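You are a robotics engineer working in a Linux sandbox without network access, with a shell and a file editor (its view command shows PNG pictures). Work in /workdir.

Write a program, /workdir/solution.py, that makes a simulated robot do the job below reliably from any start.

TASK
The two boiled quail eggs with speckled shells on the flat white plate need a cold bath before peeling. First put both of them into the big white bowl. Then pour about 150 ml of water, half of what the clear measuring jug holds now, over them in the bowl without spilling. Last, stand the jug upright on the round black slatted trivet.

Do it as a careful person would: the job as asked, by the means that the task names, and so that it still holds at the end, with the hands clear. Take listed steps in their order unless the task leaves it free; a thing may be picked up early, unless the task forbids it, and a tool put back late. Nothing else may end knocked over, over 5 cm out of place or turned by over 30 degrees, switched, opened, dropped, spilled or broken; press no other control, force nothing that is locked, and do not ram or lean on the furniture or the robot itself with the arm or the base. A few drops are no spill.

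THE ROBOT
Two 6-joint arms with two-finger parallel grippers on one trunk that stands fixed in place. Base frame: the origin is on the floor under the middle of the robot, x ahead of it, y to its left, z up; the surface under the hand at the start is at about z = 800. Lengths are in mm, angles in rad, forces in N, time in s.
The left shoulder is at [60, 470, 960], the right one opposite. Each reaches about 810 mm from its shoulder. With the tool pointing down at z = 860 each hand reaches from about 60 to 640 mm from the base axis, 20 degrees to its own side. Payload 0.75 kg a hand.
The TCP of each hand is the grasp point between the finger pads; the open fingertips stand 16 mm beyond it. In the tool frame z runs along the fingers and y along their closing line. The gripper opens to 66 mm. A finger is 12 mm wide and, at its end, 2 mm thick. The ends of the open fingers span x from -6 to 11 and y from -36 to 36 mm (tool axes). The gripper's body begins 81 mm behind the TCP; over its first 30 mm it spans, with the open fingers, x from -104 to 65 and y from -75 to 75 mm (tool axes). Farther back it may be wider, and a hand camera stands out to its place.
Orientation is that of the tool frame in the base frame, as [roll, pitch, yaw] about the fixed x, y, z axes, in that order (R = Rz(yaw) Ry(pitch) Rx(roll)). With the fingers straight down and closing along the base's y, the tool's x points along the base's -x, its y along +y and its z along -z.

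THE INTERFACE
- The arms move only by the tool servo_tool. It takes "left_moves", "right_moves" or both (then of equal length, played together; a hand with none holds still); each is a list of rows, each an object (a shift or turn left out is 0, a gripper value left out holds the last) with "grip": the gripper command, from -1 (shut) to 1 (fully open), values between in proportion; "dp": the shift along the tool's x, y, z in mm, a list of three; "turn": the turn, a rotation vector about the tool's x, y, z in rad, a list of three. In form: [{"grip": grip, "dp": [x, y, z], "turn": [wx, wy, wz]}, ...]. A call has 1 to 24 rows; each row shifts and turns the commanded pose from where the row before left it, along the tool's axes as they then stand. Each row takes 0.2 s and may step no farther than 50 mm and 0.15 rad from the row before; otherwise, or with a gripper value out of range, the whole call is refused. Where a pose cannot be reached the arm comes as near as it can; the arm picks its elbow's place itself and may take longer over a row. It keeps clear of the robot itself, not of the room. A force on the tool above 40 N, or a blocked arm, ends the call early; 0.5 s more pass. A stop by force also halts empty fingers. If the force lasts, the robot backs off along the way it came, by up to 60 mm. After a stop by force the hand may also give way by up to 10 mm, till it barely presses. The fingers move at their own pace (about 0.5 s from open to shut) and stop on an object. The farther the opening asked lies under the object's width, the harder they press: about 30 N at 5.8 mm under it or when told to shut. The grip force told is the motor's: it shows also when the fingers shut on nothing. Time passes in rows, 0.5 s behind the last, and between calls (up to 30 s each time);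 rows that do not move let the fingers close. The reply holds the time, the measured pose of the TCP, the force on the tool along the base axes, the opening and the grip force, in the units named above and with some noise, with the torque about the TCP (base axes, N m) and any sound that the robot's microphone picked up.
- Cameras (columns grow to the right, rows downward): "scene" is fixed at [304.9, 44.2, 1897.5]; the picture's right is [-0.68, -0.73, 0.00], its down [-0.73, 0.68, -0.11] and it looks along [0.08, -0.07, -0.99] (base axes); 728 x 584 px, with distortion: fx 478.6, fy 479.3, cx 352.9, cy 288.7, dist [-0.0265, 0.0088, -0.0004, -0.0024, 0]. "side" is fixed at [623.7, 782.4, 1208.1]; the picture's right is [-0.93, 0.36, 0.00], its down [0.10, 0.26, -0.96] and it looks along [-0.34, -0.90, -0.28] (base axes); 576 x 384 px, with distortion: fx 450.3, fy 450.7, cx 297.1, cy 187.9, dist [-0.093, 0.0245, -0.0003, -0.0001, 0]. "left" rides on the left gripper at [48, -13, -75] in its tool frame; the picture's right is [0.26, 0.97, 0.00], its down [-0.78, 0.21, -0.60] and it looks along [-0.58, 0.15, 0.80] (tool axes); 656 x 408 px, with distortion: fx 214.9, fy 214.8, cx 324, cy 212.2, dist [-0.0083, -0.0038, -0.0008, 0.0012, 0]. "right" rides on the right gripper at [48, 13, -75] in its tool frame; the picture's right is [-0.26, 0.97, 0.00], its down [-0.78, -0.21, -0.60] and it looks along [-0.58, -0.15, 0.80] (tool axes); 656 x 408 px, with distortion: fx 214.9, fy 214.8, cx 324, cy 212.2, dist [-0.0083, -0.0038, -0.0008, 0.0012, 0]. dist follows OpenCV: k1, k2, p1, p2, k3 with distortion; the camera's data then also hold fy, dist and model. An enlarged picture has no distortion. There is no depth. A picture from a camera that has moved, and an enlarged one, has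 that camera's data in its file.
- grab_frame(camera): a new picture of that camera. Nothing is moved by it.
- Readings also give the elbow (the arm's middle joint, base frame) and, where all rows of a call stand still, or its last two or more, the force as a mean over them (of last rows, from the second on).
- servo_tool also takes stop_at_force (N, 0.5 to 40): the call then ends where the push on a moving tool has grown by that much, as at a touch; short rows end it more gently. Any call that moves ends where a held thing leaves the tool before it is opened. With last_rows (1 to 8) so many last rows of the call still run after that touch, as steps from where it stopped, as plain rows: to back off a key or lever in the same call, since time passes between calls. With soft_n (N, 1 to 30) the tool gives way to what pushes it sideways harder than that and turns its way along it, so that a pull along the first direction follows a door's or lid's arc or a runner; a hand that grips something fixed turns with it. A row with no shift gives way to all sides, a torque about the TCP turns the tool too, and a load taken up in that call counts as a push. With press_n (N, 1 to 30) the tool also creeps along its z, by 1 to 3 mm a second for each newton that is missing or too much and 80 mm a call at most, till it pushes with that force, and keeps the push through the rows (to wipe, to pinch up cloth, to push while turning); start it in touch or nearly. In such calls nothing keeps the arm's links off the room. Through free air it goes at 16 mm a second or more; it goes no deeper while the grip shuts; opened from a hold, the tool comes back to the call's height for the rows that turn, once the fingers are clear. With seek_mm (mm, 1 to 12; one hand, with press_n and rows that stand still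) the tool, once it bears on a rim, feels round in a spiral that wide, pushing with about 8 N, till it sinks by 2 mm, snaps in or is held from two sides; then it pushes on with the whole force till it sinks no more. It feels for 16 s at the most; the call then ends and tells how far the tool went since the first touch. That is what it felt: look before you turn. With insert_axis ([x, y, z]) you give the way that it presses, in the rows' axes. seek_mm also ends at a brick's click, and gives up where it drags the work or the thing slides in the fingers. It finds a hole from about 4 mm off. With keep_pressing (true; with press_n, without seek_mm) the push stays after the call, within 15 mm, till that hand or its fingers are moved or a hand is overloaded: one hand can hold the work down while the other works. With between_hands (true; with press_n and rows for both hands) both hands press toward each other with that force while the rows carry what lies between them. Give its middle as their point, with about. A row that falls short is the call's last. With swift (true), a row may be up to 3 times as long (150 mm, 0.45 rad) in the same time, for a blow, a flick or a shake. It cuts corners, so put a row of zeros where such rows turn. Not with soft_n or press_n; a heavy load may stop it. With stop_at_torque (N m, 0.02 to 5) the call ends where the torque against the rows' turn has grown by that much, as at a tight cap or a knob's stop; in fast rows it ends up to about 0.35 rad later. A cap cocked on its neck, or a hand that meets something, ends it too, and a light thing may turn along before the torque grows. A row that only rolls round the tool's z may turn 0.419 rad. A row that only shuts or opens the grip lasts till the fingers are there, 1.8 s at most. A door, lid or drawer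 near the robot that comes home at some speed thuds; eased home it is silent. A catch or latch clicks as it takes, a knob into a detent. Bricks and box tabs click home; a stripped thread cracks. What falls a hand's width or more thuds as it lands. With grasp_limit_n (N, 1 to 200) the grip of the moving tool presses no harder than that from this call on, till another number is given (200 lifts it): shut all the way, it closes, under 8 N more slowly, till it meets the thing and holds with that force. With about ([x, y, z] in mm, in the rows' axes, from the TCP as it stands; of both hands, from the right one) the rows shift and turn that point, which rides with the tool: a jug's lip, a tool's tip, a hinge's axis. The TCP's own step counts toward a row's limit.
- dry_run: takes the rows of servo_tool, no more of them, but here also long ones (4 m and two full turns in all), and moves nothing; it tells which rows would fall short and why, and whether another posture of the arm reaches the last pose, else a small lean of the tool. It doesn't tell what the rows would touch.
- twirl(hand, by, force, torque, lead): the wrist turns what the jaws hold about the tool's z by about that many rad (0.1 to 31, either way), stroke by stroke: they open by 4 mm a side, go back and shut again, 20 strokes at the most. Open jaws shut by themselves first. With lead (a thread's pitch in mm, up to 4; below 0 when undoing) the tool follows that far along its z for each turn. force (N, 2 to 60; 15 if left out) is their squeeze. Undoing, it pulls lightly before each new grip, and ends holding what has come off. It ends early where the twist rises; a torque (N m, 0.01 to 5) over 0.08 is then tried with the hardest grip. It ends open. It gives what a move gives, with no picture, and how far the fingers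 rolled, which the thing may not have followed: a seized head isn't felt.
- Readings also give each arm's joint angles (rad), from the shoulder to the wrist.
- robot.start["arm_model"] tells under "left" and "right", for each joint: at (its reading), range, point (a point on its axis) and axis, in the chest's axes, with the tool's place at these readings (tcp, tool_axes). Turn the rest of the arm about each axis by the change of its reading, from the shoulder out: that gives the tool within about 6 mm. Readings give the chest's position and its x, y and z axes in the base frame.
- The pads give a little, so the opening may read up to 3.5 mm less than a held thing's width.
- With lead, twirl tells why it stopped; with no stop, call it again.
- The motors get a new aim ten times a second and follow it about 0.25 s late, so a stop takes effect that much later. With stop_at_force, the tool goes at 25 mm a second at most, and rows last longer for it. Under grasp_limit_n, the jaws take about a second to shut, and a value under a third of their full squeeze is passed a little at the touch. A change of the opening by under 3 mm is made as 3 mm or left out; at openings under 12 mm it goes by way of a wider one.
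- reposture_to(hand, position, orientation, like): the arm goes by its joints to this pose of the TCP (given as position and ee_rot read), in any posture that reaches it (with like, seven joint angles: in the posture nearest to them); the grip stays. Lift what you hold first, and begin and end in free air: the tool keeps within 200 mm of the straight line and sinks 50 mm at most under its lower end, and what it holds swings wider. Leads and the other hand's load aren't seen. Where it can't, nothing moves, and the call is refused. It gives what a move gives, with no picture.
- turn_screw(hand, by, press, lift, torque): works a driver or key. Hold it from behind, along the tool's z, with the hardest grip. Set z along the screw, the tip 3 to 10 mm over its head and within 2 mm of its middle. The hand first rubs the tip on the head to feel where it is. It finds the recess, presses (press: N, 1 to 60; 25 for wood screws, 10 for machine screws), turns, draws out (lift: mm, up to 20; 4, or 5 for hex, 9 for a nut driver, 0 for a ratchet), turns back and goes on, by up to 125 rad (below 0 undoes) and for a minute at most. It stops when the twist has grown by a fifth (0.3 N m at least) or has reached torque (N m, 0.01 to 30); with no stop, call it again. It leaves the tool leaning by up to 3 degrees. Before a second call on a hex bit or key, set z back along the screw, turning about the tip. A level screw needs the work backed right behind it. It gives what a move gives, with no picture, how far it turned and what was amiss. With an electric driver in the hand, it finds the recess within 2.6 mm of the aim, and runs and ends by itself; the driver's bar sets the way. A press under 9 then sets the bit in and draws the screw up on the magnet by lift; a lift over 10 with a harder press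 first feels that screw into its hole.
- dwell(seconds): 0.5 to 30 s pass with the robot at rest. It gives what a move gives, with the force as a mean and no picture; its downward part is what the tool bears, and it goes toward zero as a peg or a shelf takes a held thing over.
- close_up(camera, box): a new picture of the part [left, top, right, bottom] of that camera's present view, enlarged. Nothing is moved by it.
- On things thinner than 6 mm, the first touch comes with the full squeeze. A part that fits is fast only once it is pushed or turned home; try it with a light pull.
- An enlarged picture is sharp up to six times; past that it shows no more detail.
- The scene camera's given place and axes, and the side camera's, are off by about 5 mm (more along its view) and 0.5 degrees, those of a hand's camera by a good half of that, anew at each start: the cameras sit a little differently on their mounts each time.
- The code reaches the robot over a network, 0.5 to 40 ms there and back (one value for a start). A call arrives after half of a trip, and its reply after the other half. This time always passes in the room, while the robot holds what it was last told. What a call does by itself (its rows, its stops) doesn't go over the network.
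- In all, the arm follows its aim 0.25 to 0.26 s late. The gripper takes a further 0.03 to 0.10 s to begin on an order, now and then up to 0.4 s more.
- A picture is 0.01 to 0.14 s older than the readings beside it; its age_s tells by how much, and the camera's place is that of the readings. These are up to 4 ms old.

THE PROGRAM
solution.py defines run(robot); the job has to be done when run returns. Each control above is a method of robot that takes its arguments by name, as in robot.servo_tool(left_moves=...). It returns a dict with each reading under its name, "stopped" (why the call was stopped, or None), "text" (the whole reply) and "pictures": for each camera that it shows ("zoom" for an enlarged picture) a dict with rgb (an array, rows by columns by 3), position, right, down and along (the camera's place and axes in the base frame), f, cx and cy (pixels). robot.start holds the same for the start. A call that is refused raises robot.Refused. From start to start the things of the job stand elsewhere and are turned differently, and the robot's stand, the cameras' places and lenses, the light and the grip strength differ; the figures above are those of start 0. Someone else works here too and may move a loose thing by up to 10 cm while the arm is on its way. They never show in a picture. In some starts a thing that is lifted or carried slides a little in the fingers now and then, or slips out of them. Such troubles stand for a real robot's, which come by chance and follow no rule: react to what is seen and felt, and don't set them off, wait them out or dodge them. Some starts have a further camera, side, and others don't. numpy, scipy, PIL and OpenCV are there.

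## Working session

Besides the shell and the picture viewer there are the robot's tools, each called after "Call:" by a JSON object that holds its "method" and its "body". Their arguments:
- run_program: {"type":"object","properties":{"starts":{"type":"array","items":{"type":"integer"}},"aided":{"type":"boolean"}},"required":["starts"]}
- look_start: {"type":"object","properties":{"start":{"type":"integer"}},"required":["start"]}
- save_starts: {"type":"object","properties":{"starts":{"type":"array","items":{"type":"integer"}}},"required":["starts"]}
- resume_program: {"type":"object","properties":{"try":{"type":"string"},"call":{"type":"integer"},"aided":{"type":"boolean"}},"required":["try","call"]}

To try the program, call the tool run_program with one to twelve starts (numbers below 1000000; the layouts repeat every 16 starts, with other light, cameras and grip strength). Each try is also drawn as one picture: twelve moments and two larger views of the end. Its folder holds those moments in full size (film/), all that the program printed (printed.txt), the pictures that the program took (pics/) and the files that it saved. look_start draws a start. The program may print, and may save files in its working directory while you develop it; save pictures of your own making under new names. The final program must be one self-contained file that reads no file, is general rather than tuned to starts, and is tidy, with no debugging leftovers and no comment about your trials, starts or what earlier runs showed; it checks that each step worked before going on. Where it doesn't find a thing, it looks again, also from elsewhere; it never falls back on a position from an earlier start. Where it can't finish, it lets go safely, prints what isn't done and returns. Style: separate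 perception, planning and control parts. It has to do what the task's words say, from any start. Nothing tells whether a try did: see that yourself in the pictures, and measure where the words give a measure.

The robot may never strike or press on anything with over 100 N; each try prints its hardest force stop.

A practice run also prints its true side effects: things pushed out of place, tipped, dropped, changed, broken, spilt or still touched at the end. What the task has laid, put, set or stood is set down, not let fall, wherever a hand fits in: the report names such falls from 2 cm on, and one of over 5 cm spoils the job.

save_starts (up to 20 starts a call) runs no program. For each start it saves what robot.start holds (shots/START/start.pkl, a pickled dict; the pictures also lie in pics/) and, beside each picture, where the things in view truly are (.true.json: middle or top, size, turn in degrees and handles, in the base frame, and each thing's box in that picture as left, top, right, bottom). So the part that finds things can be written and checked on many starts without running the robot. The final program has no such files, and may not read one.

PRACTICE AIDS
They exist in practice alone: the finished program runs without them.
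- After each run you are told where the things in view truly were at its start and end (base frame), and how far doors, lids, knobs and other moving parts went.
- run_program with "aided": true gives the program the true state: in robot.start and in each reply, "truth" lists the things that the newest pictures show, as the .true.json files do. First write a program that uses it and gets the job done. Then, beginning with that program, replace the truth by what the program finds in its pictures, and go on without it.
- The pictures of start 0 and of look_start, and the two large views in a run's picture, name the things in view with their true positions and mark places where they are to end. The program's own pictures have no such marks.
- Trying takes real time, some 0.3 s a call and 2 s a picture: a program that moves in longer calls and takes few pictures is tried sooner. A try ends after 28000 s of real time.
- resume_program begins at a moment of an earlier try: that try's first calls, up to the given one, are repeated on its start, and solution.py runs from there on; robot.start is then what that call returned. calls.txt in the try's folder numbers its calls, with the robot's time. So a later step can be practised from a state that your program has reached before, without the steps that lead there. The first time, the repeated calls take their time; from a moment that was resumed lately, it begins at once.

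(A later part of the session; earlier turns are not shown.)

```bash
cd /workdir/dev; ls; wc -l src/*; cat src/00_head.py src/10_geometry.py
```

```text
a.txt
b.txt
base.py
cm.py
dbg.py
e1.py
ed.py
fs.py
handerr.py
j1.py
j2.py
j3.py
j4.py
ld.py
m.png
m1.png
mk.py
mont.py
ov.py
ov0.png
ov1.png
ov2.png
ov2.py
ov3.png
overlay.py
ovs0.png
ovs1.png
rect.py
rect2.py
rim0.pkl
rim0.py
rp.py
sh.py
sol.py
src
src_old1
src_old2
t1.py
t10.py
t11.py
t12.py
t13.py
t2.py
t3.py
t4.py
t5.py
t6.py
t7.py
t8.py
t9.py
tr.sh
truth.pkl
tt.py
tw.py
v.py
w1.py
w2.py
w3.py
water0.py
x1.py
x2.py
x3.py
x4.py
xh.py
   50 src/00_head.py
  144 src/10_geometry.py
  441 src/20_perception.py
  507 src/30_planning.py
  489 src/40_control.py
 1631 total
"""Put two quail eggs into a bowl, pour half of a jug of water over them, stand the jug on a trivet.

Parts: geometry, perception, planning, control. Lengths are in mm, angles in rad, volumes in ml.
Poses are 4 x 4 matrices in the base frame.
"""
import itertools
from contextlib import suppress
from dataclasses import dataclass, field, replace
from functools import cache

import cv2
import numpy as np
from scipy.ndimage import correlate1d, map_coordinates
from scipy.optimize import least_squares
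from scipy.spatial.transform import Rotation

# Sizes of the things. The jug's frame has its origin under the jug's axis and x toward the spout.
COUNTER = 800.0
PLATE_RADIUS, PLATE_RIM, PLATE_FLOOR = 99.3, 818.5, 805.5
BOWL_RADIUS, BOWL_RIM, BOWL_FLOOR = 124.0, 898.5, 807.5
CUP_RADIUS, CUP_RIM = 47.5, 874.0
TRIVET_RADIUS, TRIVET_TOP, SLAT_PITCH = 90.0, 818.0, 21.0
EGG_COUNT, EGG_LENGTH, EGG_WIDTH = 2, 34.0, 27.0
JUG_RADIUS, JUG_BASE_RADIUS, JUG_HEIGHT, SPOUT_LENGTH = 58.65, 49.0, 144.0, 11.55
HANDLE_RADIUS, HANDLE_THICKNESS, HANDLE_WIDTH, HANDLE_END = 94.6, 9.0, 27.0, 30.0
HANDLE_TOP, HANDLE_TOP_WIDTH, PINCH_HEIGHT = 132.0, 22.0, 88.0
LIP = np.array([JUG_RADIUS + SPOUT_LENGTH, 0.0, JUG_HEIGHT])

# Outlines seen from above, as (distance from the axis, height).
PLATE_PROFILE = [(0, PLATE_FLOOR), (62, PLATE_FLOOR), (76, 812), (97, 820), (100, 820), (101, COUNTER)]
BOWL_PROFILE = [(0, BOWL_FLOOR), (52, BOWL_FLOOR), (73, 825), (100, 857), (121, 900), (125, 900), (126, COUNTER)]

# Water: the jug's inside, and what the bowl holds with two eggs in it, as (radius of the calm water's edge, volume).
# Rippled water has no meniscus, so its edge looks narrower.
JUG_FLOOR, JUG_FLOOR_RADIUS, JUG_TAPER, USUAL_LEVEL = 5.0, 47.4, 0.065, 44.5
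BOWL_CONTENT, MENISCUS = [(54, 25), (60, 62), (64.2, 91), (70, 136), (75.4, 184), (86, 300)], 5.0
PORTION = 150.0
JUG_WEIGHT = {'full': 4.5, 'half': 3.0}  # N

# The robot.
SHOULDERS = {'left': np.array([60.0, 470.0, 960.0]), 'right': np.array([60.0, -470.0, 960.0])}
OTHER_HAND = {'left': 'right', 'right': 'left'}
UPPER_ARM, FOREARM, HAND_LENGTH, ELBOW_BEND = 305.9, 300.0, 199.8, 0.1968
ARM_WEIGHTS = (8.4, 8.3, 3.8)  # N, lumped at the elbow, the wrist and the TCP
SHOULDER_STRENGTH = 10.1  # N m, the load that a shoulder lifts with ease
STAND_FRONT, STAND_TOP = 205.0, 840.0
FULL_OPENING, FINGERTIP = 66.0, 16.0
UP = np.array([0.0, 0.0, 1.0])


# ---------------------------------------------------------------------------------------------
# Geometry
# ---------------------------------------------------------------------------------------------

def rot(axis, angle):
    """Rotation matrix (or one for each angle) about 'x', 'y' or 'z'."""
    return Rotation.from_rotvec(np.multiply.outer(angle, np.eye(3)['xyz'.index(axis)])).as_matrix()


def rotation(vector):
    return Rotation.from_rotvec(vector).as_matrix()


def rotation_vector(matrix):
    return Rotation.from_matrix(matrix).as_rotvec()


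def pose(position=(0, 0, 0), axes=np.eye(3)):
    result = np.eye(4)
    result[:3, :3], result[:3, 3] = axes, position
    return result


def shifted(frame, shift):
    return pose(shift) @ frame


def plus(frame, change):
    """The pose changed by a shift and a turn about its own origin, both along the base axes."""
    return pose(frame[:3, 3] + change[:3], rotation(change[3:]) @ frame[:3, :3])


def difference(frame, other):
    return np.r_[frame[:3, 3] - other[:3, 3], rotation_vector(frame[:3, :3] @ other[:3, :3].T)]


def turned_about(point, axes):
    """The motion that turns by `axes` and leaves `point` in its place."""
    return pose(point - axes @ point, axes)


def transform(frame, points):
    return points @ np.swapaxes(frame[..., :3, :3], -1, -2) + frame[..., None, :3, 3]


def pointing_down(heading, pitch=0.0):
    """Tool axes with the fingers swung by `pitch` from straight down toward `heading`."""
    return rot('z', heading) @ rot('y', -pitch) @ np.diag([-1.0, 1.0, -1.0])


def wrap(angle):
    return (angle + np.pi) % (2 * np.pi) - np.pi


def bearing(vector):
    return np.arctan2(vector[..., 1], vector[..., 0])


def direction(angle):
    return np.stack([np.cos(angle), np.sin(angle), np.zeros_like(angle, dtype=float)], -1)


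def span(a, b):
    """Distance as seen from above."""
    return np.linalg.norm(np.asarray(a)[..., :2] - np.asarray(b)[..., :2], axis=-1)


def at_height(point, z):
    return np.array([point[0], point[1], z], float)


def nearer_to(point, other, distance):
    """The point, drawn level toward the other until it is no farther from it than `distance`."""
    return point + at_height(other - point, 0) * max(0.0, 1 - distance / (span(point, other) + 1e-9))


def angles(count):
    return np.linspace(-np.pi, np.pi, count, endpoint=False)


def circle(centre, radius, count=120):
    return centre + radius * direction(angles(count))


def line(start, goal, step=25.0, turn=0.1):
    """Poses on the straight way from `start` (left out) to `goal`."""
    shift, swing = goal[:3, 3] - start[:3, 3], rotation_vector(start[:3, :3].T @ goal[:3, :3])
    count = max(1, int(np.ceil(max(np.linalg.norm(shift) / step, np.linalg.norm(swing) / turn))))
    return [pose(start[:3, 3] + t * shift, start[:3, :3] @ rotation(t * swing))
            for t in np.arange(1, count + 1) / count]


def eased(way, step, turn):
    """Poses along a way, at most `step` and `turn` apart, that gather speed and lose it again gently."""
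    changes = np.array([difference(b, a) for a, b in zip(way, way[1:])])
    sizes = np.maximum(np.linalg.norm(changes[:, :3], axis=1) / step, np.linalg.norm(changes[:, 3:], axis=1) / turn)
    marks = np.r_[0, np.cumsum(sizes + 1e-6)]
    rows = np.arange(int(marks[-1]) + 4)
    progress = np.cumsum(np.minimum(4, np.minimum(rows, rows[::-1]) + 1))
    places = np.interp(progress / progress[-1] * marks[-1], marks, np.arange(len(way)))
    return [plus(way[i], (place - i) * changes[i]) for place, i in zip(places, np.minimum(places.astype(int), len(way) - 2))]


@dataclass
class Egg:
    centre: np.ndarray
    yaw: float


@dataclass
class World:
    """Where the things stand: the middle of each one's rim or top, and the jug's pose."""
    bowl: np.ndarray = None
    plate: np.ndarray = None
    trivet: np.ndarray = None
    jug: np.ndarray = None
    cups: list = field(default_factory=list)
    eggs: list = field(default_factory=list)

    def is_laid_out(self):
        return all(thing is not None for thing in (self.bowl, self.plate, self.trivet, self.jug))

    def in_bowl(self, egg):
        return span(egg.centre, self.bowl) < BOWL_RADIUS - 45

    def dish_near(self, point):
        """The middle and the radius of the rim of the nearer dish, or None."""
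        dishes = [dish for dish in ((self.plate, PLATE_RADIUS), (self.bowl, BOWL_RADIUS)) if dish[0] is not None]
        return min(dishes, key=lambda dish: span(dish[0], point), default=None)


def water_radius(level):
    return JUG_FLOOR_RADIUS + JUG_TAPER * (level - JUG_FLOOR)


def jug_content(level):
    return np.pi * water_radius((JUG_FLOOR + level) / 2) ** 2 * (level - JUG_FLOOR) / 1000


def level_for(content):
    levels = np.linspace(JUG_FLOOR, JUG_HEIGHT)
    return np.interp(content, jug_content(levels), levels)
```

```bash
cd /workdir/dev; cat src/30_planning.py
```

```text
# ---------------------------------------------------------------------------------------------
# Planning
# ---------------------------------------------------------------------------------------------

def wrist_of(poses):
    return poses[..., :3, 3] - HAND_LENGTH * poses[..., :3, 2]


def joints_for(hand, poses):
    """Joint angles for each pose, elbow up and wrist bent forward; out of reach the arm is straight."""
    wrist = wrist_of(poses) - SHOULDERS[hand]
    reach = np.linalg.norm(wrist, axis=-1)

    def corner(a, b, opposite):
        return np.arccos(np.clip((a * a + b * b - opposite * opposite) / (2 * a * b), -1, 1))

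    waist = bearing(wrist)
    shoulder = np.arccos(wrist[..., 2] / reach) - corner(UPPER_ARM, reach, FOREARM) - ELBOW_BEND
    elbow = np.pi - corner(UPPER_ARM, FOREARM, reach) + ELBOW_BEND
    forearm = rot('z', waist) @ rot('y', shoulder + elbow - np.pi / 2)
    m = np.swapaxes(forearm, -1, -2) @ poses[..., :3, :3] @ rot('y', -np.pi / 2)
    return np.stack([waist, shoulder, elbow, np.arctan2(m[..., 1, 0], -m[..., 2, 0]),
                     np.arccos(np.clip(m[..., 0, 0], -1, 1)), np.arctan2(m[..., 0, 1], m[..., 0, 2])], -1)


def within_reach(hand, frame, reach=599.0):
    """The pose, drawn toward the shoulder if the wrist would be farther from it than `reach`."""
    wrist = wrist_of(frame) - SHOULDERS[hand]
    return shifted(frame, wrist * min(0.0, reach / np.linalg.norm(wrist) - 1))


def elbow_for(hand, joints):
    lean = joints[..., 1:2] + ELBOW_BEND
    return SHOULDERS[hand] + UPPER_ARM * (np.sin(lean) * direction(joints[..., 0]) + np.cos(lean) * UP)


def pose_for(hand, joints):
    forearm = rot('z', joints[0]) @ rot('y', joints[1] + joints[2] - np.pi / 2)
    axes = forearm @ rot('x', joints[3]) @ rot('y', joints[4]) @ rot('x', joints[5]) @ rot('y', np.pi / 2)
    return pose(elbow_for(hand, joints) + FOREARM * forearm[:, 0] + HAND_LENGTH * axes[:, 2], axes)


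def arm_balls(hand, poses):
    """Centres and radii of balls that cover the wrist, the forearm and the upper arm."""
    wrist, elbow = wrist_of(poses), elbow_for(hand, joints_for(hand, poses))
    chains = [(poses[:, :3, 3] - 125 * poses[:, :3, 2], wrist, 3), (wrist, elbow, 7), (elbow, SHOULDERS[hand], 6)]
    centres = np.stack([a + t * (b - a) for a, b, n in chains for t in np.arange(n) / n], 1)
    return centres, np.full(centres.shape[1], 34.0)


def hand_points(hand, opening):
    """Points on the gripper's surface in the tool frame."""
    side = 1 if hand == 'right' else -1
    grid = itertools.product
    rail = [*grid((-20, 0, 20), np.linspace(-75, 75, 9), [-81]), *grid((-32, 32), np.linspace(-75, 75, 9), (-92, -104))]
    camera = [(x, 13 * side + y, z) for (x, z), y in grid([(44, -84), (58, -71), (66, -84), (52, -96)], (-12, 12))]
    mount = [(x, y, z) for (x, z), y in grid([(-97, -100), (-104, -124), (-78, -108), (-58, -116), (-64, -142)], (-22, 0, 22))]
    return np.vstack([finger_points(opening, -1), finger_points(opening, 1), rail, camera, mount])


def jug_points():
    """Points on the jug's surface in its own frame."""
    rings = [circle(h * UP, np.interp(h, [0, JUG_HEIGHT], [JUG_BASE_RADIUS, JUG_RADIUS]), 16)
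             for h in np.linspace(0, JUG_HEIGHT, 6)]
    handle = list(itertools.product([-HANDLE_RADIUS - 5], (-11, 11), (35, 60, 85, 110, 130)))
    return np.vstack([*rings, handle, LIP])


def post(radius, top):
    return [(0, top), (radius, top), (radius + 1, COUNTER)]


def obstacles(world, with_jug=True):
    """The round things that stand about, each as its axis and its profile."""
    things = [(world.bowl, BOWL_PROFILE), (world.plate, PLATE_PROFILE)]
    things += [(cup, post(CUP_RADIUS + 1, CUP_RIM + 2)) for cup in world.cups]
    if with_jug and world.jug is not None:
        things.append((world.jug[:3, 3], post(JUG_RADIUS + SPOUT_LENGTH, world.jug[2, 3] + JUG_HEIGHT)))
        things.append((world.jug[:3, 3] - 82 * world.jug[:3, 0], post(22, world.jug[2, 3] + JUG_HEIGHT - 8)))
    return [thing for thing in things if thing[0] is not None]


def gap_to(points, things):
    """For each point, the distance to the nearest of the things; below zero inside one."""
    gap = np.full(points.shape[:-1], np.inf)
    for axis, profile in things:
        corners = np.array(profile, float)
        radius = span(points, axis)
        near = (radius < corners[-1, 0] + 80) & (points[..., 2] < corners[:, 1].max() + 80)
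        flat = np.stack([radius[near], points[..., 2][near]], -1)[:, None]
        start, edge = corners[:-1], np.diff(corners, axis=0)
        along = np.clip(((flat - start) * edge).sum(-1) / (edge * edge).sum(-1), 0, 1)
        distance = np.linalg.norm(flat - start - along[..., None] * edge, axis=-1).min(-1)
        inside = flat[:, 0, 1] < np.interp(flat[:, 0, 0], *corners.T, right=-np.inf)
        gap[near] = np.minimum(gap[near], np.where(inside, -distance, distance))
    return gap


def clearance(hand, poses, carried, things):
    """The least distance of the arm, and of points `carried` in its tool frame, from the things and the robot."""
    points = transform(poses, carried)
    balls, radii = arm_balls(hand, poses)
    stand = np.maximum(points[..., 0] - STAND_FRONT, points[..., 2] - STAND_TOP)
    bases = [(shoulder, post(85, 1010)) for shoulder in SHOULDERS.values()]
    bases.append((park_pose(OTHER_HAND[hand])[:3, 3], post(125, 1400)))
    upper_arm = np.linalg.norm(points[:, :, None] - balls[:, None, -6:], axis=-1) - 45
    return min(gap_to(points, things + bases).min(), (gap_to(balls, things) - radii).min(), stand.min(), upper_arm.min())


def strain(hand, poses):
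    """0 for a way on which the arm is at ease, more near its limits, infinite past them."""
    poses = np.asarray(poses)
    joints = joints_for(hand, poses)
    reach = np.linalg.norm(wrist_of(poses) - SHOULDERS[hand], axis=-1)
    margins = [(592 - reach.max()) / 40, (1.17 - joints[:, 1].max()) / 0.1, (2.95 - joints[:, 2].max()) / 0.25,
               (joints[:, 4].min() - 0.2) / 0.3, (2.12 - joints[:, 4].max()) / 0.15,
               (2.95 - abs(joints[:, [3, 5]]).max()) / 0.3, (2.4 - abs(joints[:, 0]).max()) / 0.3]
    if len(poses) > 1 and abs(np.diff(joints, axis=0)).max() > 1.5:
        return np.inf
    return sum(shortfall(margin) for margin in margins)


def overload(hand, poses, payload, weight, strength):
    """Cost of raising the shoulder, along a way, against more than its strength; `payload` is in the tool frame."""
    poses = np.asarray(poses)
    joints = joints_for(hand, poses)
    places = (elbow_for(hand, joints), wrist_of(poses), poses[:, :3, 3], transform(poses, payload)[:, 0])
    levers = [((place - SHOULDERS[hand]) * direction(joints[:, 0])).sum(-1) / 1000 for place in places]
    excess = np.maximum(np.dot((*ARM_WEIGHTS, weight), levers) - strength, 0)
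    return 30 * np.maximum(-np.diff(joints[:, 1]), 0) @ excess[1:]


def shortfall(margin):
    return np.inf if margin < 0 else (1 - min(margin, 1)) ** 2


def way_cost(hand, poses, carried, things, least=6.0):
    cost = strain(hand, poses)
    if np.isfinite(cost):
        cost += 2 * shortfall((clearance(hand, np.asarray(poses), carried, things) - least) / 22)
    return cost


def cheapest(options):
    """The (cost, choice) pairs that can be done, the best first."""
    return sorted((option for option in options if np.isfinite(option[0])), key=lambda option: option[0])


def park_pose(hand):
    """Folded back over the robot's stand, out of the overhead camera's way."""
    waist = 1.66 if hand == 'right' else -1.66
    return pose(at_height(SHOULDERS[hand] + 290 * direction(waist), 1130), pointing_down(waist))


def lookout_poses(hand):
    """Poses from which a hand's camera overlooks its side of the counter."""
    headings = np.array([0.3, 0.75, 1.2]) * (1 if hand == 'right' else -1)
    return [pose(at_height(SHOULDERS[hand] + 380 * direction(heading), 1100), pointing_down(heading, 0.1)) for heading in headings]


def joint_way(hand, start, goal, carried, things):
    """Poses of an even move of all joints, arched upward as far as the things below need; or None."""
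    first, last = joints_for(hand, np.array([start, goal]))
    least = min(25, clearance(hand, np.array([start, goal]), carried, things) - 1)
    count = int(max(abs(last - first) / (0.07, 0.07, 0.07, 0.12, 0.1, 0.12))) + 3
    for arch in (0.0, 0.15, 0.3, 0.5):
        poses = [pose_for(hand, first + t * (last - first) - np.sin(np.pi * t) * arch * np.eye(6)[1])
                 for t in np.linspace(0, 1, count)[1:]]
        if clearance(hand, np.array(poses), carried, things) >= least:
            return poses
    return None


EGG_IN_TOOL = np.array([2.0, 0.0, 8.5])
EGG_OPENING, EGG_RELEASE, EGG_SQUEEZE = 44.0, 38.0, 5.0
EGG_CARRY_HEIGHT = 950.0


def egg_pose(centre, heading, pitch):
    axes = pointing_down(heading, pitch)
    return pose(centre - axes @ EGG_IN_TOOL, axes)


def over(frame, height):
    return shifted(frame, (height - frame[2, 3]) * UP)


def look_from(hand, low, rim):
    """The pose above `low` from which the hand's camera takes in a dish's rim."""
    return within_reach(hand, over(low, max(EGG_CARRY_HEIGHT, rim[2] + 115)))


def egg_way_cost(world, hand, low, opening, others):
    """Cost of going straight down to a pose at which the fingertips are just above what an egg lies on."""
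    high = within_reach(hand, over(low, EGG_CARRY_HEIGHT), 582)
    poses, points = np.array([high, *line(high, low, 40)]), hand_points(hand, opening)
    tips = points[:, 2] > -1
    cost = way_cost(hand, poses, points[~tips], obstacles(world), least=7)
    gap = gap_to(transform(low, points[tips]), obstacles(world)).min()
    nearest = gap_to(transform(low, points), [(egg.centre, post(16, egg.centre[2] + 12)) for egg in others]).min()
    return cost + 2 * shortfall((gap + 6) / 10) + 2 * shortfall((nearest + 3) / 14)


def egg_pick_options(world, hand, egg):
    """Ways to pinch an egg across its width, as (heading, pitch)."""
    others = [other for other in world.eggs if other is not egg]
    options = []
    for flip, skew, pitch in itertools.product((0, np.pi), (0, -0.3, 0.3, -0.6, 0.6), (0, -0.25, 0.25, 0.38, 0.5)):
        heading = egg.yaw + flip + skew
        cost = egg_way_cost(world, hand, egg_pose(egg.centre, heading, pitch), EGG_OPENING, others)
        options.append((cost + 3 * skew ** 2 + 2 * abs(pitch), (heading, pitch)))
    return cheapest(options)


def egg_place_options(world, hand):
    """Poses at which a held egg lies on the bowl's floor, beside the middle and clear of an egg already there."""
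    others = [egg for egg in world.eggs if world.in_bowl(egg)]
    middle = at_height(world.bowl, BOWL_FLOOR + EGG_WIDTH / 2)
    outward = bearing(middle - SHOULDERS[hand])
    options = []
    for side, turn, pitch in itertools.product(angles(8), (0, -0.5, 0.5), (0, 0.25, 0.45, 0.6)):
        spot = middle + 23 * direction(outward + side)
        low = egg_pose(spot, outward + turn, pitch)
        room = min((span(spot, egg.centre) for egg in others), default=np.inf)
        cost = egg_way_cost(world, hand, low, EGG_RELEASE, others) + 2 * shortfall((room - 28) / 16)
        options.append((cost + 0.3 * abs(turn) + pitch + 0.2 * abs(np.cos(side)), low))
    return cheapest(options)


def egg_relay_options(world, hand):
    """Poses at which a hand can lay an egg back on the plate so that the other hand can take it to the bowl."""
    other = OTHER_HAND[hand]
    options = []
    for place_cost, _ in egg_place_options(world, other)[:1]:
        for spot in circle(at_height(world.plate, PLATE_FLOOR + EGG_WIDTH / 2), 42, 12):
            yaw = bearing(spot - SHOULDERS[other])
            for pick_cost, _ in egg_pick_options(world, other, Egg(spot, yaw))[:1]:
                lows = [egg_pose(spot, heading, 0.0) for heading in (yaw, yaw + np.pi)]
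                options += [(place_cost + pick_cost + egg_way_cost(world, hand, low, EGG_RELEASE, world.eggs), low) for low in lows]
    return cheapest(options)


@dataclass
class EggMove:
    """Which hand takes which egg how, and the pose at which it lays it back on the plate, if it can't reach the bowl."""
    hand: str
    egg: Egg
    heading: float
    pitch: float
    relay: np.ndarray = None


def plan_egg(world, relay_price=2.5):
    """The easiest next move of an egg toward the bowl; or None."""
    picks = [(cost, EggMove(hand, egg, *pick)) for hand in SHOULDERS for egg in world.eggs if not world.in_bowl(egg)
             for cost, pick in egg_pick_options(world, hand, egg)[:1]]
    places = {hand: egg_place_options(world, hand)[:1] for hand in SHOULDERS}
    options = cheapest((cost + more, move) for cost, move in picks for more, _ in places[move.hand])
    if not options or options[0][0] > relay_price:
        for cost, move in picks:
            rest = replace(world, eggs=[egg for egg in world.eggs if egg is not move.egg])
            options += [(cost + more + relay_price, replace(move, relay=low)) for more, low in egg_relay_options(rest, move.hand)[:1]]
    return cheapest(options)[0][1] if options else None


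@dataclass(frozen=True)
class HandleGrasp:
    """A pinch across the thickness of the jug's handle, from one side and slantwise from above."""
    hand: str
    side: int
    pitch: float
    skew: float = 0.0
    flip: bool = True

    OPENING = 28.0

    def in_jug(self, sag=0.0):
        """The tool's pose in the jug's frame, when the jug has sagged by `sag` toward its spout."""
        axes = pointing_down(self.side * np.pi / 2 + self.skew, self.pitch) @ rot('z', np.pi * self.flip)
        return pose(np.array([-HANDLE_RADIUS, 0, PINCH_HEIGHT]) - 2 * axes[:, 2], rot('y', -sag) @ axes)

    def approach(self, jug):
        """The poses above the jug, at the start of the last stretch, and at the pinch."""
        pinch = jug @ self.in_jug()
        ready = shifted(pinch, -62 * pinch[:3, 2])
        return [shifted(ready, (50 if self.flip else 90) * UP), ready, pinch]

    def viewpoint(self, world):
        """Where to look at the jug from; a camera under the fingers needs a little more distance, if there is room."""
        above = self.approach(world.jug)[0]
        away = 55 * UP - 70 * direction(bearing(above[:3, 2]))
        for share in () if self.flip else (1.0, 0.6):
            way = line(above, shifted(above, share * away))
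            if way_cost(self.hand, way, hand_points(self.hand, self.OPENING), obstacles(world)) < 1.5:
                return way[-1]
        return above

    def price(self):
        return abs(self.pitch - 0.98) * 3 + abs(self.skew) * 6

    def effort(self, poses, filling, strength):
        """Cost to the shoulder of taking the jug through the poses."""
        middle = transform(np.linalg.inv(self.in_jug(SAG)), 45 * UP)
        return overload(self.hand, poses, middle, JUG_WEIGHT[filling], strength)

    def load(self, sag):
        """Points of the gripper and of the jug in it, in the tool frame."""
        return np.vstack([hand_points(self.hand, HANDLE_THICKNESS), transform(np.linalg.inv(self.in_jug(sag)), jug_points())])


SAG = 0.09
CARRY_HEIGHT = 935.0
DRY_TILT, STEEPEST_TILT, POURED_PER_RAD = 0.9, 1.36, 1000.0
HANDLE_GRASPS = [HandleGrasp(*choice) for choice in
                 itertools.product(SHOULDERS, (-1, 1), (0.87, 0.96, 1.08), (0.0, -0.12, 0.12), (False, True))]


def pouring_pose(target, heading, tilt):
    """The jug's pose at a tilt, with its lip just short of the target and its wall clear of the bowl's rim."""
    slope = tilt + 0.14
    height = BOWL_RIM + 36 * np.cos(tilt) ** 0.5 + min(146 * np.cos(slope), 100 / np.tan(slope))
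    axes = rot('z', heading) @ rot('y', tilt)
    return pose(at_height(target - 20 * direction(heading), height) - axes @ LIP, axes)


def swing(hand, start, goal, long_way=False):
    """Poses that carry a jug upright from `start` to `goal`; it rises early and sinks late."""
    shoulder = SHOULDERS[hand]
    a, b = wrist_of(start) - shoulder, wrist_of(goal) - shoulder
    waist = wrap(bearing(b) - bearing(a))
    change = goal[:3, :3] @ start[:3, :3].T
    spin = wrap(bearing(change[:, 0]) - waist)
    spin = waist + spin - long_way * np.sign(spin) * 2 * np.pi
    rest = rotation_vector(start[:3, :3].T @ rot('z', -spin) @ goal[:3, :3])
    count = int(max(np.linalg.norm(b - a) / 25, abs(spin) / 0.12)) + 2
    poses = []
    for t in np.linspace(0, 1, count):
        axes = rot('z', t * spin) @ start[:3, :3] @ rotation(t * rest)
        rise = t ** 4 if b[2] < a[2] else 1 - (1 - t) ** 4
        radius = (1 - t) * np.hypot(*a[:2]) + t * np.hypot(*b[:2])
        wrist = shoulder + radius * direction(bearing(a) + t * waist) + (a[2] + rise * (b[2] - a[2])) * UP
        poses.append(pose(wrist + HAND_LENGTH * axes[:, 2], axes))
    return poses


def carry_way(world, grasp, start, goal):
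    """The better way round for a held jug, as (cost, poses)."""
    things, load = obstacles(world, with_jug=False), grasp.load(SAG)
    for long_way in (False, True):
        poses = swing(grasp.hand, start, goal, long_way)
        cost = way_cost(grasp.hand, poses, load, things, least=10)
        if np.isfinite(cost):
            return 0.3 * cost + 0.01 * len(poses), poses
    return np.inf, None


def lifted(grasp, jug, height=CARRY_HEIGHT):
    return shifted(jug, (height - jug[2, 3]) * UP) @ grasp.in_jug(SAG)


def rest_cost(world, grasp, jug, height, taking):
    """Cost of taking the jug from a pose, or leaving it there, by way of a height straight above it."""
    above, ready, pinch = grasp.approach(jug)
    away = above if taking else shifted(ready, 40 * UP)
    empty = [away, *line(away, ready, 45), *line(ready, pinch, 20)]
    loaded = [pinch, *line(pinch, lifted(grasp, jug, height), 45)]
    if not np.isfinite(strain(grasp.hand, empty + loaded)):
        return np.inf
    things = obstacles(world, with_jug=False)
    return max(way_cost(grasp.hand, empty, hand_points(grasp.hand, grasp.OPENING), things),
               way_cost(grasp.hand, loaded, grasp.load(0), things))


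def pour_options(world, grasp, eye, strength):
    """Headings from which the jug can be tipped over the bowl while the water stays in view of `eye`."""
    things, load, held = obstacles(world, with_jug=False), grasp.load(SAG), grasp.in_jug(SAG)
    shore = circle(at_height(world.bowl, BOWL_FLOOR + 15), 70, 24)
    options = []
    for heading in angles(24):
        poses = np.array([pouring_pose(world.bowl, heading, tilt) @ held for tilt in np.linspace(0, 1.35, 10)])
        cost = way_cost(grasp.hand, poses, load, things, least=8)
        if np.isfinite(cost):
            balls, radii = arm_balls(grasp.hand, poses[-2:-1])
            gripper = transform(poses[-2], hand_points(grasp.hand, HANDLE_THICKNESS))
            seen = in_sight(eye, shore, np.vstack([balls[0], gripper]), np.r_[radii, np.full(len(gripper), 14.0)])
            cost += grasp.effort(poses, 'full', strength) + grasp.effort(poses[::-1], 'half', strength)
            options.append((cost + 3 * shortfall((seen.mean() - 0.35) / 0.55), heading))
    return cheapest(options)


def in_sight(eye, points, centres, radii):
    """Which of the points are not hidden from the eye by any of the balls."""
    rays = points - eye
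    rays /= np.linalg.norm(rays, axis=-1, keepdims=True)
    return (np.linalg.norm(np.cross((centres - eye)[None], rays[:, None]), axis=-1) > radii).all(1)


def trivet_options(world, grasp):
    """Poses on the trivet at which the jug can be left, each with the height to come in at."""
    inward = direction(bearing(SHOULDERS[grasp.hand] - world.trivet))
    options = []
    for yaw, offset in itertools.product(angles(36), (0.0, 16.0)):
        jug = pose(world.trivet + offset * inward, rot('z', yaw))
        if np.isfinite(strain(grasp.hand, [jug @ grasp.in_jug()])):
            for height, price in ((CARRY_HEIGHT, 0.0), (TRIVET_TOP + 55, 0.1)):
                options.append((rest_cost(world, grasp, jug, height, False) + price + offset / 25, (jug, height)))
    return cheapest(options)


def stopping_places(world):
    """Where the jug can be stood down on the way: where it is, and on the free counter between there and the bowl."""
    here = world.jug[:3, 3]
    turns = bearing(here - world.bowl) + np.array([-0.2, 0.0, 0.2])
    beside = at_height(world.bowl, COUNTER) + (BOWL_RADIUS + JUG_RADIUS + 28) * direction(turns)
    front = max(world.bowl[0], world.plate[0]) - 65
    return [here] + [place for place in beside if 30 < span(place, here) < 160 and front < place[0] < here[0] + 20
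                     and span(place, world.trivet) > TRIVET_RADIUS + JUG_RADIUS]


@dataclass
class Leg:
    """One spell of holding the jug: how it is held, the heading to pour at (or None) and where it is left."""
    grasp: HandleGrasp
    heading: float
    rest: np.ndarray
    height: float


class JugPlanner:
    """Finds the way to pour and to bring the jug to the trivet.

    Where no one grasp serves for all of it, the jug is turned and stood down on the way for a new grasp.
    Each search gives (cost, leg), and `full` tells whether the water is still to be poured.
    """
    NONE, STOP_PRICE = (np.inf, None), 2.2

    def __init__(self, world, eye, strength):
        self.world, self.strength = world, strength
        self.stops = [pose(place, rot('z', yaw)) for place in stopping_places(world) for yaw in angles(24)]
        self.pours = cache(lambda grasp: pour_options(world, grasp, eye, strength)[:8])
        self.trivet_rests = cache(lambda grasp: trivet_options(world, grasp))
        self.after_stop = cache(lambda stop, full: self.take(self.stops[stop], full, self.to_trivet, 8.0)[0])

    def plan(self, full):
        """The next leg for a jug that stands."""
        return self.with_stop_if_need_be(self.take(self.world.jug, full, self.to_trivet, np.inf),
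                                         lambda bound: self.take(self.world.jug, full, self.to_stop, bound))

    def plan_on(self, grasp, start, full):
        """The rest of the leg for a jug that is held."""
        return self.with_stop_if_need_be(self.to_trivet(grasp, start, full, np.inf),
                                         lambda bound: self.to_stop(grasp, start, full, bound))

    def with_stop_if_need_be(self, direct, search):
        return direct if direct[0] < self.STOP_PRICE + 1 else min(direct, search(direct[0]), key=lambda found: found[0])

    def take(self, jug, full, onward, bound):
        best = self.NONE
        for cost, grasp in cheapest((rest_cost(self.world, grasp, jug, CARRY_HEIGHT, True) + grasp.price(), grasp)
                                    for grasp in HANDLE_GRASPS):
            top = lifted(grasp, jug)
            cost += self.effort(grasp, line(jug @ grasp.in_jug(), top), full)
            if cost < bound - 0.3:
                more, leg = onward(grasp, top, full, bound - cost)
                if cost + more < bound:
                    best, bound = (cost + more, leg), cost + more
        return best

    def to_trivet(self, grasp, start, full, bound):
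        return self.route(grasp, start, full, full, self.trivet_rests(grasp), bound)

    def to_stop(self, grasp, start, full, bound):
        best = self.NONE
        costs = cheapest((rest_cost(self.world, grasp, stop, CARRY_HEIGHT, False) + self.STOP_PRICE
                          + span(stop[:3, 3], self.world.jug[:3, 3]) / 200, index) for index, stop in enumerate(self.stops))
        for pour in (True, False) if full else (False,):
            if not pour or self.pours(grasp):
                rests = cheapest((cost + self.after_stop(index, full and not pour), (self.stops[index], CARRY_HEIGHT))
                                 for cost, index in costs if cost < bound - 0.5)
                best = min(best, self.route(grasp, start, full, pour, rests, bound), key=lambda found: found[0])
                bound = min(bound, best[0])
        return best

    def route(self, grasp, start, full, pour, rests, bound):
        """The best way under `bound` from the tool pose `start`, by a pour if asked, to one of the rests."""
        best = self.NONE
        if not rests or rests[0][0] >= bound:
            return best
        for cost, heading in self.pours(grasp) if pour else [(0.0, None)]:
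            via = start
            if pour and cost + rests[0][0] < bound:
                via = pouring_pose(self.world.bowl, heading, 0.0) @ grasp.in_jug(SAG)
                cost += self.carrying(grasp, start, via, full)
            for price, (rest, height) in rests[:30]:
                if cost + price >= bound - 0.2:
                    break
                total = cost + price + self.carrying(grasp, via, lifted(grasp, rest, height), full and not pour)
                if total < bound:
                    best, bound = (total, Leg(grasp, heading, rest, height)), total
        return best

    def carrying(self, grasp, start, goal, full):
        cost, poses = carry_way(self.world, grasp, start, goal)
        return cost + self.effort(grasp, poses, full) if poses else cost

    def effort(self, grasp, poses, full):
        return grasp.effort(poses, 'full' if full else 'half', self.strength)
```

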